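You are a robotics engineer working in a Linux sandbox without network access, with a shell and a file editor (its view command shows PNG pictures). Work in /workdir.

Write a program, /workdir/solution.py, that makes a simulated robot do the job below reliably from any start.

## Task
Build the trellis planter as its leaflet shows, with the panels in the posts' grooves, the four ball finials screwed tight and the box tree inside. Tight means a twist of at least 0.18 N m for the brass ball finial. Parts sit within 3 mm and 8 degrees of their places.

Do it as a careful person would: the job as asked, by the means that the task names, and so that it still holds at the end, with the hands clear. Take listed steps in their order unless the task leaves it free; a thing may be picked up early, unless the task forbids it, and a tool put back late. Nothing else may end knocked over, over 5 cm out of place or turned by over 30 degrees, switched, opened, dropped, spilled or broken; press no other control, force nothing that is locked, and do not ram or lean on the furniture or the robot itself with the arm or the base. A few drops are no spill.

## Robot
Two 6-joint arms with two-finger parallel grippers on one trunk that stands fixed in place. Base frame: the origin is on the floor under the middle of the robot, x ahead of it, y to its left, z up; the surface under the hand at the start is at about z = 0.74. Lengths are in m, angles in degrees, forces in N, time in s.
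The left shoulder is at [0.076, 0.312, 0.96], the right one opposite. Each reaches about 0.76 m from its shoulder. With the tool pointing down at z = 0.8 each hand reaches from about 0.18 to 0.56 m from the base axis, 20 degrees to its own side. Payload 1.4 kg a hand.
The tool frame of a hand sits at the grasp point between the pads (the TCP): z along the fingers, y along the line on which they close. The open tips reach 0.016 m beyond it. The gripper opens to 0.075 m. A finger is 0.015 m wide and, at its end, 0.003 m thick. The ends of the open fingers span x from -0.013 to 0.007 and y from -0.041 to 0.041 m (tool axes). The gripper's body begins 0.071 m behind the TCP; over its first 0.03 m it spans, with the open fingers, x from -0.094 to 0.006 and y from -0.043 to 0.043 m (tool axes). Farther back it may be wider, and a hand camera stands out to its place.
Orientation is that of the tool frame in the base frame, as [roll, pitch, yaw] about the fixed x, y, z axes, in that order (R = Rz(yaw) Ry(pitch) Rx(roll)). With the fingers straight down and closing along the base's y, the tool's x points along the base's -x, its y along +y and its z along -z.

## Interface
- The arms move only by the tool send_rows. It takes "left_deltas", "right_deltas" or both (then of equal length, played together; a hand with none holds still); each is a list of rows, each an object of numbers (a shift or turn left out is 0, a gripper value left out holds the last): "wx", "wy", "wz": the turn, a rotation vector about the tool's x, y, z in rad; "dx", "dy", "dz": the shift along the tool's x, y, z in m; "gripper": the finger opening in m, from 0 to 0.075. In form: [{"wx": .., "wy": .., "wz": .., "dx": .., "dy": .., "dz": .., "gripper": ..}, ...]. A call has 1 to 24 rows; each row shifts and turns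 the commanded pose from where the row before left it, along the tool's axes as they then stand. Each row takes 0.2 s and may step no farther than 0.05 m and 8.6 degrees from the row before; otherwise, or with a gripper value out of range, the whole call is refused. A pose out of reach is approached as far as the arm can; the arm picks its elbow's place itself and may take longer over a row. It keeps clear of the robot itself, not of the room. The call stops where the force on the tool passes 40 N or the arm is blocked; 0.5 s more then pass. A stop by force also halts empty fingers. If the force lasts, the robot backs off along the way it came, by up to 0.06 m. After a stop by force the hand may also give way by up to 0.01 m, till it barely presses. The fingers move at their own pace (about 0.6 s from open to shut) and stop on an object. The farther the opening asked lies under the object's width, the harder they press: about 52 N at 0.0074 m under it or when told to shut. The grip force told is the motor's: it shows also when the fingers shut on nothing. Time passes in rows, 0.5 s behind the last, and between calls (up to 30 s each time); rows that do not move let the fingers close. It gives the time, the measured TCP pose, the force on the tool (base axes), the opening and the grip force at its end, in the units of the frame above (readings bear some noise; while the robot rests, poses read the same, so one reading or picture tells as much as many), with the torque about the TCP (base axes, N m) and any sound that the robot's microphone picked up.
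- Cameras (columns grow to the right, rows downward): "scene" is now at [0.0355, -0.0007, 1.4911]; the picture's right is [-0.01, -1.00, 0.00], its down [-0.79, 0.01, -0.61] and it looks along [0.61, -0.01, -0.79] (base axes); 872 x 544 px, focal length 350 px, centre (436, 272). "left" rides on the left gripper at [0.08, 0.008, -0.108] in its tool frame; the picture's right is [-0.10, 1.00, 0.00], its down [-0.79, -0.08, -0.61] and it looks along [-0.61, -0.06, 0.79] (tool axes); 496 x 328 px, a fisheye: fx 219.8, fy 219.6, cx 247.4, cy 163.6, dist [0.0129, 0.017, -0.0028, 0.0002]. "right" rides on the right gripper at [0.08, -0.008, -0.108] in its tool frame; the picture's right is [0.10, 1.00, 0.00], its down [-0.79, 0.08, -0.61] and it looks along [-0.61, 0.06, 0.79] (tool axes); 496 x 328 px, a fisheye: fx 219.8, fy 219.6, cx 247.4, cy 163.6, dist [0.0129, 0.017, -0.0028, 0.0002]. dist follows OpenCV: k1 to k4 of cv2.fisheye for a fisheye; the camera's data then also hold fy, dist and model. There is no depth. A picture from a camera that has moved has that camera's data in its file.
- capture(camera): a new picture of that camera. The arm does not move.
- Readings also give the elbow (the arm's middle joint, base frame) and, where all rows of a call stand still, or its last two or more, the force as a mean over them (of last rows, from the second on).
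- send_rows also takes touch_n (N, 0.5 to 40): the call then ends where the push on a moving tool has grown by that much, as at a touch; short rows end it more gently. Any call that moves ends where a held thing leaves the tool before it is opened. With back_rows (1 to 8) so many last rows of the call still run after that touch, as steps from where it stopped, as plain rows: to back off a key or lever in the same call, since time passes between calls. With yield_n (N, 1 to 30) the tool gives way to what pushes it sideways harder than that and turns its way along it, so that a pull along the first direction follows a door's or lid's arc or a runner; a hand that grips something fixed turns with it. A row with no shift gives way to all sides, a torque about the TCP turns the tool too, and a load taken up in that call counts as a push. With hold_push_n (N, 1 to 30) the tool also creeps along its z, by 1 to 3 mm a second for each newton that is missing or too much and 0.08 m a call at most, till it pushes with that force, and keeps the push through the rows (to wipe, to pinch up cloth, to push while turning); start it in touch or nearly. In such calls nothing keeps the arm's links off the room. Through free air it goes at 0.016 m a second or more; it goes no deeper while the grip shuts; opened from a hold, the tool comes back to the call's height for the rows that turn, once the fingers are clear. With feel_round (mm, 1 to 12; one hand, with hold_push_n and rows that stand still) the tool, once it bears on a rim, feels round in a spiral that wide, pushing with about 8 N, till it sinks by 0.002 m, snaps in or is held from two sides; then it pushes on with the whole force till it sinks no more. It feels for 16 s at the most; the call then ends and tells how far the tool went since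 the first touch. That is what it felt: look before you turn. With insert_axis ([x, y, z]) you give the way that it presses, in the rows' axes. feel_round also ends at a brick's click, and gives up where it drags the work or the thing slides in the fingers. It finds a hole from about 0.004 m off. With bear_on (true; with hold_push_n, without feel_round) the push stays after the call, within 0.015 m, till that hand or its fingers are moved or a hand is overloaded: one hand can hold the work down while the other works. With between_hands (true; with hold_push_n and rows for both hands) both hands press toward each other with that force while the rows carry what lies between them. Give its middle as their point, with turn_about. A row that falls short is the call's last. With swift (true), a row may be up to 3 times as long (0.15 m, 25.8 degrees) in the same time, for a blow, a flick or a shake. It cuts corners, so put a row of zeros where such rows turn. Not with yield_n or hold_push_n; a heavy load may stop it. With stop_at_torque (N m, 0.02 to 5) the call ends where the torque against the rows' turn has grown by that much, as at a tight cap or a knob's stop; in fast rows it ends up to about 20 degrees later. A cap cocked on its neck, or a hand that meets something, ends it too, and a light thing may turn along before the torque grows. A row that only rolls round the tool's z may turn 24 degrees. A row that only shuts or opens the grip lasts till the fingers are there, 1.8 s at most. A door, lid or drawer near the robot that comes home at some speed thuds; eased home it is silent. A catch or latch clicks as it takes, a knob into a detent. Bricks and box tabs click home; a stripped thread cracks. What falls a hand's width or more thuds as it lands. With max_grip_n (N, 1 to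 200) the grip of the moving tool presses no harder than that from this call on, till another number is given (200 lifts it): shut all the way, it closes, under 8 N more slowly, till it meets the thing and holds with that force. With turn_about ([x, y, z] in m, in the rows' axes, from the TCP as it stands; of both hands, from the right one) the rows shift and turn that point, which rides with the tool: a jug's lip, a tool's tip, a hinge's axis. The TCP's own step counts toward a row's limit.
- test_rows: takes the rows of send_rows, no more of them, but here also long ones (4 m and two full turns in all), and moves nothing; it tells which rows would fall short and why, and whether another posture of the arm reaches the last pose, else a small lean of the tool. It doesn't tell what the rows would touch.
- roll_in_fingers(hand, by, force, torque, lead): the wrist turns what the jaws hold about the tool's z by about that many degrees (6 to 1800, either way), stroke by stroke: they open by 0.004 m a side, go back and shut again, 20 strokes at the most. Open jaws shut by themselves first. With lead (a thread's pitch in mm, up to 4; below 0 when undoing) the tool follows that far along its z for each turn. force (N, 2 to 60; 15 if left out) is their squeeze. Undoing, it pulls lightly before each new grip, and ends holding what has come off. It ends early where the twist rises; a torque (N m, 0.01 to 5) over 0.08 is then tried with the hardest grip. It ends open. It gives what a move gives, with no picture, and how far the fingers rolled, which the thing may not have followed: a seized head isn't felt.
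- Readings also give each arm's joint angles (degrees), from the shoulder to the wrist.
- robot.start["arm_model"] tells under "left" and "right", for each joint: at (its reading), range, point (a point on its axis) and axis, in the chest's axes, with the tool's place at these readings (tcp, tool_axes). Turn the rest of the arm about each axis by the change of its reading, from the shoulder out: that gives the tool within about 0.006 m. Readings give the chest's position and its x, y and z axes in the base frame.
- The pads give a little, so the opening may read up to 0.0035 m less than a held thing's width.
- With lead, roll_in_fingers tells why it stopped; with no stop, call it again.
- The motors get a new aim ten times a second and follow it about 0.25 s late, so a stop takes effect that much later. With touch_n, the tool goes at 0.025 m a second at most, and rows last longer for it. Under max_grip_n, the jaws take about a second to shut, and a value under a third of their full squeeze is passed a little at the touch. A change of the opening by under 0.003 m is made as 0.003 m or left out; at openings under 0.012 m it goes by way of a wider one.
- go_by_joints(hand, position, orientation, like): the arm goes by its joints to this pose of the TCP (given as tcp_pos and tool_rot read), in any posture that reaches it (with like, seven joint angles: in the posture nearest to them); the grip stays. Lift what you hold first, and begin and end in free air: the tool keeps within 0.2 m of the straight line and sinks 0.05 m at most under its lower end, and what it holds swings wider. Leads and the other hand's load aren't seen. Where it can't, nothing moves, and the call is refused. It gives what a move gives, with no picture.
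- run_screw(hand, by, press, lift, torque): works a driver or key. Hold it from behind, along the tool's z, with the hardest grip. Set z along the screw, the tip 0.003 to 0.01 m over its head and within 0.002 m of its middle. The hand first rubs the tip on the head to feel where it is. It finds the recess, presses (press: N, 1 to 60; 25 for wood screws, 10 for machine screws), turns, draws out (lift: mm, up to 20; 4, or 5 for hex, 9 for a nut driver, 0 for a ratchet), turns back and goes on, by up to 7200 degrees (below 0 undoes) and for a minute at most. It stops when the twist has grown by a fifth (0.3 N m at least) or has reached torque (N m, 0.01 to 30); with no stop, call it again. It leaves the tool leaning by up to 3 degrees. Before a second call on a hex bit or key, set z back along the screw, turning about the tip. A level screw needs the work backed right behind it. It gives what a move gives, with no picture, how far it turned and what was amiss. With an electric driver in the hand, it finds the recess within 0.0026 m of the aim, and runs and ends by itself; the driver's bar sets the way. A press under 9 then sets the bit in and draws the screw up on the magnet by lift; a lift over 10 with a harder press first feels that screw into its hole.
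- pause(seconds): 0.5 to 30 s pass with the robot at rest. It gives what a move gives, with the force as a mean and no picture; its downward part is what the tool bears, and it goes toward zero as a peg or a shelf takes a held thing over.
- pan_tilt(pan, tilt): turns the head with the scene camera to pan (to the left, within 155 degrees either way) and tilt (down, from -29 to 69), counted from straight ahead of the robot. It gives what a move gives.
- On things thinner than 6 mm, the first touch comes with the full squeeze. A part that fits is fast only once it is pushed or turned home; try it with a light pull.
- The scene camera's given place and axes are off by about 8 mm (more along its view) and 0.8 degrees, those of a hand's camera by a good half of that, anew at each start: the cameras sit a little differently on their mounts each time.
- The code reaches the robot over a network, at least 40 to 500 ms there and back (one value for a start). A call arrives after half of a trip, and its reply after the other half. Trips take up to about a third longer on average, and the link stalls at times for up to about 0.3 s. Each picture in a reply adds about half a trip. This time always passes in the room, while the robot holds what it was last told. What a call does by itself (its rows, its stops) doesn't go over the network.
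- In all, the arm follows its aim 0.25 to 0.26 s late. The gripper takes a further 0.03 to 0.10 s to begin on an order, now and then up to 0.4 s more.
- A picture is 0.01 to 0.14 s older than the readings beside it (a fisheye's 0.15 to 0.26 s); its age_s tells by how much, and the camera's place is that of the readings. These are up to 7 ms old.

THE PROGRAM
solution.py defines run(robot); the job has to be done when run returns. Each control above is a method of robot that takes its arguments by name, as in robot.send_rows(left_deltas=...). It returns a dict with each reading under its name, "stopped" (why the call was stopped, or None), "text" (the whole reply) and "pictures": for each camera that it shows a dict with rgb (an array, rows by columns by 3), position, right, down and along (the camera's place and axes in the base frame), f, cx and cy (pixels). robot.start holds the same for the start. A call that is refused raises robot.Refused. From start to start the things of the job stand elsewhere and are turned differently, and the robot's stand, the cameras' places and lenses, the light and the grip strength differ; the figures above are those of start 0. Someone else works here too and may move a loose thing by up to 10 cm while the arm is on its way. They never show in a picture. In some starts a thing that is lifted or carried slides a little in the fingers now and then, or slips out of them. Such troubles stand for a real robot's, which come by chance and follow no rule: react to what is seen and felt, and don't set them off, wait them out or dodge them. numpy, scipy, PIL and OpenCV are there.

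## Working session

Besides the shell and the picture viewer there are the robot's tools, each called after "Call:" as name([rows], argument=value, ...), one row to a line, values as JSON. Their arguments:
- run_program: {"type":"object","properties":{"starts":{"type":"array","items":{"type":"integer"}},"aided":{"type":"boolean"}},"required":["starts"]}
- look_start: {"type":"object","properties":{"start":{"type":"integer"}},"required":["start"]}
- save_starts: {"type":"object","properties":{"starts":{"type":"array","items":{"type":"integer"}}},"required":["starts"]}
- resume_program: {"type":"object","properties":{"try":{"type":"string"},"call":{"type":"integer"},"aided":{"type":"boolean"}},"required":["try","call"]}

Start 0 reads:
time: 0.0
left_tcp_pos: [0.249, 0.4799, 0.9638]
left_tool_rot: [179.6, -0.4, -179.4]
left_force: [0.2, -0.4, 0.2]
left_moment: [-0.01, 0.04, -0.03]
left_finger_gap: 0.075
left_finger_force: 0.1
left_joint angles: [-37.4, 5.1, 0.0, 103.0, 71.9, 90.6, -36.8]
left_elbow: [0.0949, 0.326, 1.2231]
right_tcp_pos: [0.2768, -0.4467, 0.9656]
right_tool_rot: [-179.8, -0.6, 179.5]
right_force: [0.4, 0.4, 0.3]
right_moment: [0.0, -0.03, -0.04]
right_finger_gap: 0.075
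right_finger_force: 0.0
right_joint angles: [-29.2, 6.4, 0.0, 101.2, 72.8, 90.4, -28.7]
right_elbow: [0.103, -0.3239, 1.2221]
chest position: [-0.0, -0.0001, 0.9601]
chest axes: [[1.0, 0.0, 0.0], [0.0, 1.0, 0.0], [0.0, 0.0, 1.0]]
head pan, tilt: [-0.5, 52.1]
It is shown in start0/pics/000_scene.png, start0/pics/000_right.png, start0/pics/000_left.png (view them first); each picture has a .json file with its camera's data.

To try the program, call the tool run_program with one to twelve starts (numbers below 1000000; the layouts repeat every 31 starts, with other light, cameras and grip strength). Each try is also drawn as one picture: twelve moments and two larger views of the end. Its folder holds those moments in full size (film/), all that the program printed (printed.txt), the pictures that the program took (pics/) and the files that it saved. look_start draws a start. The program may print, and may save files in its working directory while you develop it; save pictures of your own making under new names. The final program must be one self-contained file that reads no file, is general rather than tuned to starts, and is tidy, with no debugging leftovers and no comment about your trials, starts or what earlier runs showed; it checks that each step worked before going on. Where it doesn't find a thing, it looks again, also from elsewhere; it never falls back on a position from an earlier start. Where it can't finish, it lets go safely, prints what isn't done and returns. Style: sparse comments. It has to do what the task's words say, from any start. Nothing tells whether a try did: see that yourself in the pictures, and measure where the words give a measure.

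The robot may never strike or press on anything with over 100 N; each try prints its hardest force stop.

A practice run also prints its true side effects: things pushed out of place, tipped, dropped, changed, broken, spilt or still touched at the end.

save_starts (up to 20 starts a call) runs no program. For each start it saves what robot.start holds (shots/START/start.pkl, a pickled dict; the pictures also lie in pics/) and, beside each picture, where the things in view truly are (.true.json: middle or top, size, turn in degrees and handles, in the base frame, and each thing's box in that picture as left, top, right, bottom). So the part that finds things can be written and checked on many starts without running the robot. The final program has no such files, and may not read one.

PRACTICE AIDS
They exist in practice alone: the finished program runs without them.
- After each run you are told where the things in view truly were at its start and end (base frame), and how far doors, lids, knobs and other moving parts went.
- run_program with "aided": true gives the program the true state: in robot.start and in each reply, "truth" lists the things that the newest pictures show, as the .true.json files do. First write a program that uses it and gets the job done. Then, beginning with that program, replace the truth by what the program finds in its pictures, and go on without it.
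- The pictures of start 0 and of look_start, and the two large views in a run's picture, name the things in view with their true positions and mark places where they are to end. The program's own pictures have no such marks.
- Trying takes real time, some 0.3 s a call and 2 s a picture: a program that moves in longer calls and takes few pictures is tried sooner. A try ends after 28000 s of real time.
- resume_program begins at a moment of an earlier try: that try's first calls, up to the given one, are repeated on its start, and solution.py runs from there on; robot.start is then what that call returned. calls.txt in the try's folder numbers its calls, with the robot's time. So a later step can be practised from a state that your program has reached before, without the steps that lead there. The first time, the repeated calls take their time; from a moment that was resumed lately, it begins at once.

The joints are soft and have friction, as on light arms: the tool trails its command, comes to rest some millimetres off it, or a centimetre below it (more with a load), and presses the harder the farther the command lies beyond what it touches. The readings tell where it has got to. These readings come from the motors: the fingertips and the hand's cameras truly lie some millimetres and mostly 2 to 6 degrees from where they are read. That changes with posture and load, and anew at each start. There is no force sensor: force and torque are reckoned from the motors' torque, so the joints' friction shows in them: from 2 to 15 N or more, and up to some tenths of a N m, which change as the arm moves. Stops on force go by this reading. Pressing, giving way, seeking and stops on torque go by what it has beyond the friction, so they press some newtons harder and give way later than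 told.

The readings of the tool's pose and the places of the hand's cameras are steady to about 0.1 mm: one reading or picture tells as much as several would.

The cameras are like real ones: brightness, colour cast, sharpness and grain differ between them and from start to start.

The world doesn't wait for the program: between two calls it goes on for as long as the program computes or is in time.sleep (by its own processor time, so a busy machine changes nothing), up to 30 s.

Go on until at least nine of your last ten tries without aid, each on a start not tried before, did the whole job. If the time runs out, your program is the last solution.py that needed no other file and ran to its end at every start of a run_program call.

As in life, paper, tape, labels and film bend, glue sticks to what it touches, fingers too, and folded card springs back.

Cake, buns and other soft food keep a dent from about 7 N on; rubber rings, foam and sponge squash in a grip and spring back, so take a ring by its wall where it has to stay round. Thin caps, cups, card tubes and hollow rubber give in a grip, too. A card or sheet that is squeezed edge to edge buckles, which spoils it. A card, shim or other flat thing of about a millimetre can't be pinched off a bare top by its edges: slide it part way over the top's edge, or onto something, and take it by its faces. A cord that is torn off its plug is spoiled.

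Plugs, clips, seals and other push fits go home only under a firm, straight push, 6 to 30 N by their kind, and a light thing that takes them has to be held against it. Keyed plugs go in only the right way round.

```bash
cd /workdir; ls -laR . | head -50; cat start0/pics/*.json; nproc; free -g; python3 -c "import cv2, scipy, numpy; print(cv2.__version__, scipy.__version__, numpy.__version__)"; python3 --version
```

```text
.:
total 16
drwxr-xr-x  4 agent agent 4096 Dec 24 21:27 .
drwxr-xr-x 22 root  root  4096 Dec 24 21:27 ..
drwxr-xr-x  2 agent agent 4096 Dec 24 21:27 pics
drwxr-xr-x  3 agent agent 4096 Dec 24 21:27 start0

./pics:
total 8
drwxr-xr-x 2 agent agent 4096 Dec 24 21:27 .
drwxr-xr-x 4 agent agent 4096 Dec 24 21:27 ..

./start0:
total 12
drwxr-xr-x 3 agent agent 4096 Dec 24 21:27 .
drwxr-xr-x 4 agent agent 4096 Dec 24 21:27 ..
drwxr-xr-x 2 agent agent 4096 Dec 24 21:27 pics

./start0/pics:
total 1252
drwxr-xr-x 2 agent agent   4096 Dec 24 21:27 .
drwxr-xr-x 3 agent agent   4096 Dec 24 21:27 ..
-rw-r--r-- 1 agent agent    272 Jan  1  1970 000_left.json
-rw-r--r-- 1 agent agent 260595 Jan  1  1970 000_left.png
-rw-r--r-- 1 agent agent    272 Jan  1  1970 000_right.json
-rw-r--r-- 1 agent agent 240381 Jan  1  1970 000_right.png
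-rw-r--r-- 1 agent agent    197 Jan  1  1970 000_scene.json
-rw-r--r-- 1 agent agent 754131 Jan  1  1970 000_scene.png
{"position": [0.1701, 0.4867, 1.0722], "right": [0.0872, 0.9961, 0.0076], "down": [0.7912, -0.074, 0.607], "along": [0.6052, -0.0469, -0.7946], "f": 219.8, "cx": 247.4, "cy": 163.6, "fy": 219.6, "dist": [0.0129, 0.017, -0.0028, 0.0002], "model": "fisheye", "age_s": 0.225}{"position": [0.1976, -0.4549, 1.0744], "right": [-0.0899, 0.996, -0.0012], "down": [0.7927, 0.0722, 0.6054], "along": [0.603, 0.0535, -0.796], "f": 219.8, "cx": 247.4, "cy": 163.6, "fy": 219.6, "dist": [0.0129, 0.017, -0.0028, 0.0002], "model": "fisheye", "age_s": 0.232}{"position": [0.0355, -0.0007, 1.4911], "right": [-0.0086, -1.0, 0.0], "down": [-0.7891, 0.0068, -0.6143], "along": [0.6143, -0.0053, -0.7891], "f": 350.1, "cx": 436.0, "cy": 272.0, "age_s": 0.037}2
               total        used        free      shared  buff/cache   available
Mem:               3           0           3           0           0           3
Swap:              0           0           0
4.12.0 1.16.1 2.3.5
Python 3.13.15
```

View /workdir/start0/pics/000_scene.png

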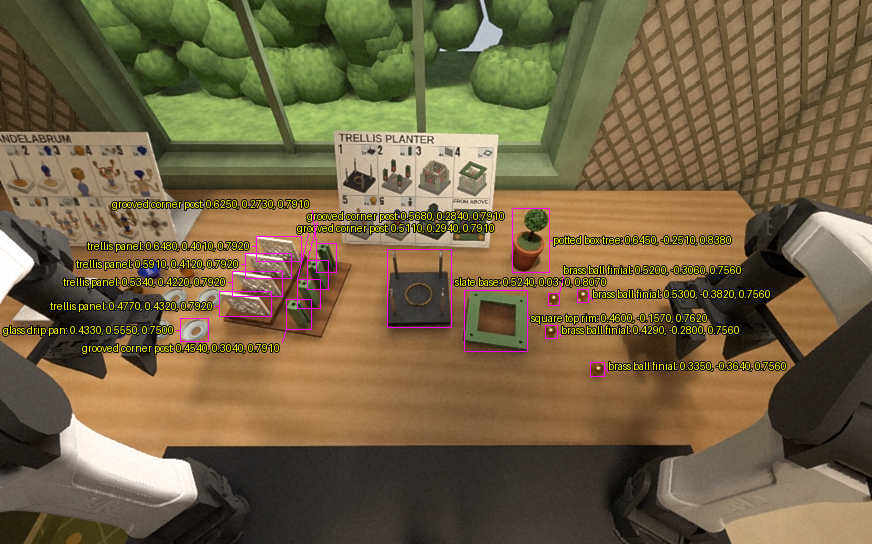

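View /workdir/start0/pics/000_left.png

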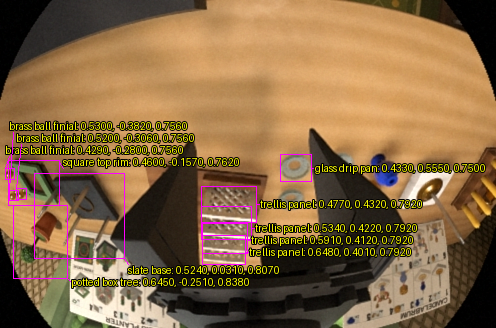

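View /workdir/start0/pics/000_right.png

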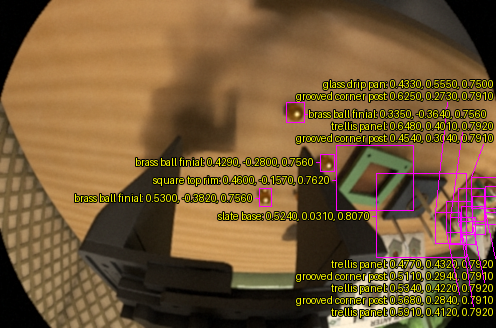

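Call:
save_starts(starts=[0,1,2,3,4,5,6,7,8,9,10,11,12,13,14,15])

```text
shots/0: start.pkl, pics/000_scene.true.json, pics/000_right.true.json, pics/000_left.true.json
shots/1: start.pkl, pics/000_scene.true.json, pics/000_right.true.json, pics/000_left.true.json
shots/2: start.pkl, pics/000_scene.true.json, pics/000_right.true.json, pics/000_left.true.json
shots/3: start.pkl, pics/000_scene.true.json, pics/000_right.true.json, pics/000_left.true.json
shots/4: start.pkl, pics/000_scene.true.json, pics/000_right.true.json, pics/000_left.true.json
shots/5: start.pkl, pics/000_scene.true.json, pics/000_right.true.json, pics/000_left.true.json
shots/6: start.pkl, pics/000_scene.true.json, pics/000_right.true.json, pics/000_left.true.json
shots/7: start.pkl, pics/000_scene.true.json, pics/000_right.true.json, pics/000_left.true.json
shots/8: start.pkl, pics/000_scene.true.json, pics/000_right.true.json, pics/000_left.true.json
shots/9: start.pkl, pics/000_scene.true.json, pics/000_right.true.json, pics/000_left.true.json
shots/10: start.pkl, pics/000_scene.true.json, pics/000_right.true.json, pics/000_left.true.json
shots/11: start.pkl, pics/000_scene.true.json, pics/000_right.true.json, pics/000_left.true.json
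shots/12: start.pkl, pics/000_scene.true.json, pics/000_right.true.json, pics/000_left.true.json
shots/13: start.pkl, pics/000_scene.true.json, pics/000_right.true.json, pics/000_left.true.json
shots/14: start.pkl, pics/000_scene.true.json, pics/000_right.true.json, pics/000_left.true.json
shots/15: start.pkl, pics/000_scene.true.json, pics/000_right.true.json, pics/000_left.true.json
```

Call:
save_starts(starts=[16,17,18,19,20,21,22,23,24,25,26,27,28,29,30])

```text
shots/16: start.pkl, pics/000_scene.true.json, pics/000_right.true.json, pics/000_left.true.json
shots/17: start.pkl, pics/000_scene.true.json, pics/000_right.true.json, pics/000_left.true.json
shots/18: start.pkl, pics/000_scene.true.json, pics/000_right.true.json, pics/000_left.true.json
shots/19: start.pkl, pics/000_scene.true.json, pics/000_right.true.json, pics/000_left.true.json
shots/20: start.pkl, pics/000_scene.true.json, pics/000_right.true.json, pics/000_left.true.json
shots/21: start.pkl, pics/000_scene.true.json, pics/000_right.true.json, pics/000_left.true.json
shots/22: start.pkl, pics/000_scene.true.json, pics/000_right.true.json, pics/000_left.true.json
shots/23: start.pkl, pics/000_scene.true.json, pics/000_right.true.json, pics/000_left.true.json
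shots/24: start.pkl, pics/000_scene.true.json, pics/000_right.true.json, pics/000_left.true.json
shots/25: start.pkl, pics/000_scene.true.json, pics/000_right.true.json, pics/000_left.true.json
shots/26: start.pkl, pics/000_scene.true.json, pics/000_right.true.json, pics/000_left.true.json
shots/27: start.pkl, pics/000_scene.true.json, pics/000_right.true.json, pics/000_left.true.json
shots/28: start.pkl, pics/000_scene.true.json, pics/000_right.true.json, pics/000_left.true.json
shots/29: start.pkl, pics/000_scene.true.json, pics/000_right.true.json, pics/000_left.true.json
shots/30: start.pkl, pics/000_scene.true.json, pics/000_right.true.json, pics/000_left.true.json
```

```bash
cd /workdir; ls -R shots/0; cat shots/0/pics/000_scene.true.json; python3 -c "
import pickle
d=pickle.load(open('shots/0/start.pkl','rb'))
for k,v in d.items():
    if k=='pictures':
        for c,p in v.items(): print(c,{a:(b if a!='rgb' else b.shape) for a,b in p.items()})
    else: print(k,':',v)
"
```

```text
shots/0:
pics
start.pkl

shots/0/pics:
000_left.json
000_left.png
000_left.true.json
000_right.json
000_right.png
000_right.true.json
000_scene.json
000_scene.png
000_scene.true.json
{"time_s": 0.0, "things": [{"name": "slate base", "centre": [0.524, 0.031, 0.807], "size": [0.152, 0.152, 0.133], "yaw": -89.0, "tilt": 0, "foot_top_z": [0.74, 0.873], "box": [387, 249, 451, 327]}, {"name": "grooved corner post", "centre": [0.454, 0.304, 0.791], "size": [0.024, 0.024, 0.086], "yaw": -100.0, "tilt": 0, "foot_top_z": [0.748, 0.834], "box": [286, 299, 311, 329]}, {"name": "trellis panel", "centre": [0.477, 0.432, 0.792], "size": [0.095, 0.006, 0.085], "yaw": -100.0, "tilt": 0, "foot_top_z": [0.75, 0.835], "box": [219, 291, 271, 316]}, {"name": "grooved corner post", "centre": [0.511, 0.294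, 0.791], "size": [0.024, 0.024, 0.086], "yaw": -10.0, "tilt": 0, "foot_top_z": [0.748, 0.834], "box": [297, 279, 320, 308]}, {"name": "trellis panel", "centre": [0.534, 0.422, 0.792], "size": [0.095, 0.006, 0.085], "yaw": -100.0, "tilt": 0, "foot_top_z": [0.75, 0.835], "box": [232, 271, 282, 296]}, {"name": "grooved corner post", "centre": [0.568, 0.284, 0.791], "size": [0.024, 0.024, 0.086], "yaw": 80.0, "tilt": 0, "foot_top_z": [0.748, 0.834], "box": [307, 260, 328, 289]}, {"name": "trellis panel", "centre": [0.591, 0.412, 0.792], "size": [0.095, 0.006, 0.085], "yaw": -100.0, "tilt": 0, "foot_top_z": [0.75, 0.835], "box": [245, 253, 291, 278]}, {"name": "grooved corner post", "centre": [0.625, 0.273, 0.791], "size": [0.024, 0.024, 0.086], "yaw": 170.0, "tilt": 0, "foot_top_z": [0.748, 0.834], "box": [316, 243, 336, 272]}, {"name": "trellis panel", "centre": [0.648, 0.401, 0.792], "size": [0.095, 0.006, 0.085], "yaw": -100.0, "tilt": 0, "foot_top_z": [0.75, 0.835], "box": [256, 236, 301, 261]}, {"name": "square top rim", "centre": [0.46, -0.157, 0.762], "size": [0.142, 0.142, 0.01], "yaw": -99.0, "tilt": 0, "foot_top_z": [0.757, 0.767], "box": [464, 290, 527, 351]}, {"name": "potted box tree", "centre": [0.645, -0.251, 0.838], "size": [0.078, 0.078, 0.195], "yaw": -94.0, "tilt": 0, "foot_top_z": [0.74, 0.935], "box": [512, 208, 549, 272]}, {"name": "brass ball finial", "centre": [0.429, -0.28, 0.756], "size": [0.027, 0.025, 0.033], "yaw": -66.0, "tilt": 0, "foot_top_z": [0.74, 0.773], "box": [545, 325, 557, 338]}, {"name": "brass ball finial", "centre": [0.335, -0.364, 0.756], "size": [0.027, 0.025, 0.033], "yaw": -105.0, "tilt": 0, "foot_top_z": [0.74, 0.773], "box": [590, 362, 604, 376]}, {"name": "brass ball finial", "centre": [0.52, -0.306, 0.756], "size": [0.027,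 0.025, 0.033], "yaw": -75.0, "tilt": 0, "foot_top_z": [0.74, 0.773], "box": [548, 293, 559, 305]}, {"name": "brass ball finial", "centre": [0.53, -0.382, 0.756], "size": [0.027, 0.025, 0.033], "yaw": -115.0, "tilt": 0, "foot_top_z": [0.74, 0.773], "box": [577, 289, 588, 302]}, {"name": "glass drip pan", "centre": [0.433, 0.555, 0.75], "size": [0.056, 0.056, 0.021], "yaw": -90.0, "tilt": 0, "foot_top_z": [0.74, 0.761], "box": [180, 318, 208, 341]}]}stopped : None
text : time: 0.0
left_tcp_pos: [0.249, 0.4799, 0.9638]
left_tool_rot: [179.6, -0.4, -179.4]
left_force: [0.2, -0.4, 0.2]
left_moment: [-0.01, 0.04, -0.03]
left_finger_gap: 0.075
left_finger_force: 0.1
left_joint angles: [-37.4, 5.1, 0.0, 103.0, 71.9, 90.6, -36.8]
left_elbow: [0.0949, 0.326, 1.2231]
right_tcp_pos: [0.2768, -0.4467, 0.9656]
right_tool_rot: [-179.8, -0.6, 179.5]
right_force: [0.4, 0.4, 0.3]
right_moment: [0.0, -0.03, -0.04]
right_finger_gap: 0.075
right_finger_force: 0.0
right_joint angles: [-29.2, 6.4, 0.0, 101.2, 72.8, 90.4, -28.7]
right_elbow: [0.103, -0.3239, 1.2221]
chest position: [-0.0, -0.0001, 0.9601]
chest axes: [[1.0, 0.0, 0.0], [0.0, 1.0, 0.0], [0.0, 0.0, 1.0]]
head pan, tilt: [-0.5, 52.1]
time : 0.0
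left_tcp_pos : [0.249, 0.4799, 0.9638]
left_tool_rot : [179.6, -0.4, -179.4]
left_force : [0.2, -0.4, 0.2]
left_moment : [-0.01, 0.04, -0.03]
left_finger_gap : 0.075
left_finger_force : 0.1
left_joint angles : [-37.4, 5.1, 0.0, 103.0, 71.9, 90.6, -36.8]
left_elbow : [0.0949, 0.326, 1.2231]
right_tcp_pos : [0.2768, -0.4467, 0.9656]
right_tool_rot : [-179.8, -0.6, 179.5]
right_force : [0.4, 0.4, 0.3]
right_moment : [0.0, -0.03, -0.04]
right_finger_gap : 0.075
right_finger_force : 0.0
right_joint angles : [-29.2, 6.4, 0.0, 101.2, 72.8, 90.4, -28.7]
right_elbow : [0.103, -0.3239, 1.2221]
chest position : [-0.0, -0.0001, 0.9601]
chest axes : [[1.0, 0.0, 0.0], [0.0, 1.0, 0.0], [0.0, 0.0, 1.0]]
head pan, tilt : [-0.5, 52.1]
scene {'position': array([ 3.5500e-02, -7.0000e-04,  1.4911e+00]), 'right': array([-0.0086, -1.    ,  0.    ]), 'down': array([-0.7891,  0.0068, -0.6143]), 'along': array([ 0.6143, -0.0053, -0.7891]), 'f': 350.1, 'cx': 436.0, 'cy': 272.0, 'age_s': 0.037, 'rgb': (544, 872, 3)}
right {'position': array([ 0.1976, -0.4549,  1.0744]), 'right': array([-0.0899,  0.996 , -0.0012]), 'down': array([0.7927, 0.0722, 0.6054]), 'along': array([ 0.603 ,  0.0535, -0.796 ]), 'f': 219.8, 'cx': 247.4, 'cy': 163.6, 'fy': 219.6, 'dist': array([ 0.0129,  0.017 , -0.0028,  0.0002]), 'model': 'fisheye', 'age_s': 0.232, 'rgb': (328, 496, 3)}
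left {'position': array([0.1701, 0.4867, 1.0722]), 'right': array([0.0872, 0.9961, 0.0076]), 'down': array([ 0.7912, -0.074 ,  0.607 ]), 'along': array([ 0.6052, -0.0469, -0.7946]), 'f': 219.8, 'cx': 247.4, 'cy': 163.6, 'fy': 219.6, 'dist': array([ 0.0129,  0.017 , -0.0028,  0.0002]), 'model': 'fisheye', 'age_s': 0.225, 'rgb': (328, 496, 3)}
arm_model : {'left': {'at': [-37.4, 5.11, 0.0, 103.02, 71.94, 90.59, -36.83], 'range': [[-148.0, 173.0], [-88.0, 118.0], [0.0, 0.0], [2.0, 175.0], [-88.0, 88.0], [2.0, 178.0], [-118.0, 118.0]], 'point': [[0.06, 0.3, -0.0409], [0.0759, 0.3121, 0.0], [0.0759, 0.3121, 0.0], [0.0946, 0.3264, 0.263], [0.2944, 0.4792, 0.2437], [0.3257, 0.5031, 0.1697], [0.2941, 0.4794, 0.1344]], 'axis': [[0.0, 0.0, -1.0], [-0.6073, 0.7944, 0.0], [0.0, 0.0, 0.0], [-0.6073, 0.7944, 0.0], [-0.6073, 0.7944, 0.0], [0.7944, 0.6073, -0.0013], [0.0072, -0.0074, 0.9999]], 'slides': [False, False, False, False, False, False, False], 'tcp': [0.2491, 0.4799, 0.0038], 'tool_axes': [[-0.9999, -0.01, 0.0072], [-0.0099, 0.9999, 0.0075], [-0.0072, 0.0074, -0.9999]]}, 'right': {'at': [-29.2, 6.42, 0.0, 101.18, 72.81, 90.4, -28.75], 'range': [[-148.0, 173.0], [-88.0, 118.0], [0.0, 0.0], [2.0, 175.0], [-88.0, 88.0], [2.0, 178.0], [-118.0, 118.0]], 'point': [[0.06, -0.3, -0.0409], [0.0775, -0.3097, 0.0], [0.0775, -0.3097, 0.0], [0.1032, -0.3241, 0.2623], [0.3229, -0.4469, 0.2454], [0.3569, -0.4659, 0.1711], [0.3221, -0.4468, 0.1361]], 'axis': [[0.0, 0.0, 1.0], [0.4878, 0.8729, 0.0], [0.0, 0.0, 0.0], [0.4878, 0.8729, 0.0], [0.4878, 0.8729, 0.0], [-0.8729, 0.4878, 0.0073], [-0.0098, -0.0025, -0.9999]], 'slides': [False, False, False, False, False, False, False], 'tcp': [0.2768, -0.4467, 0.0056], 'tool_axes': [[-0.9999, 0.0079, 0.0098], [0.0079, 1.0, -0.0026], [-0.0098, -0.0025,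 -0.9999]]}}
```

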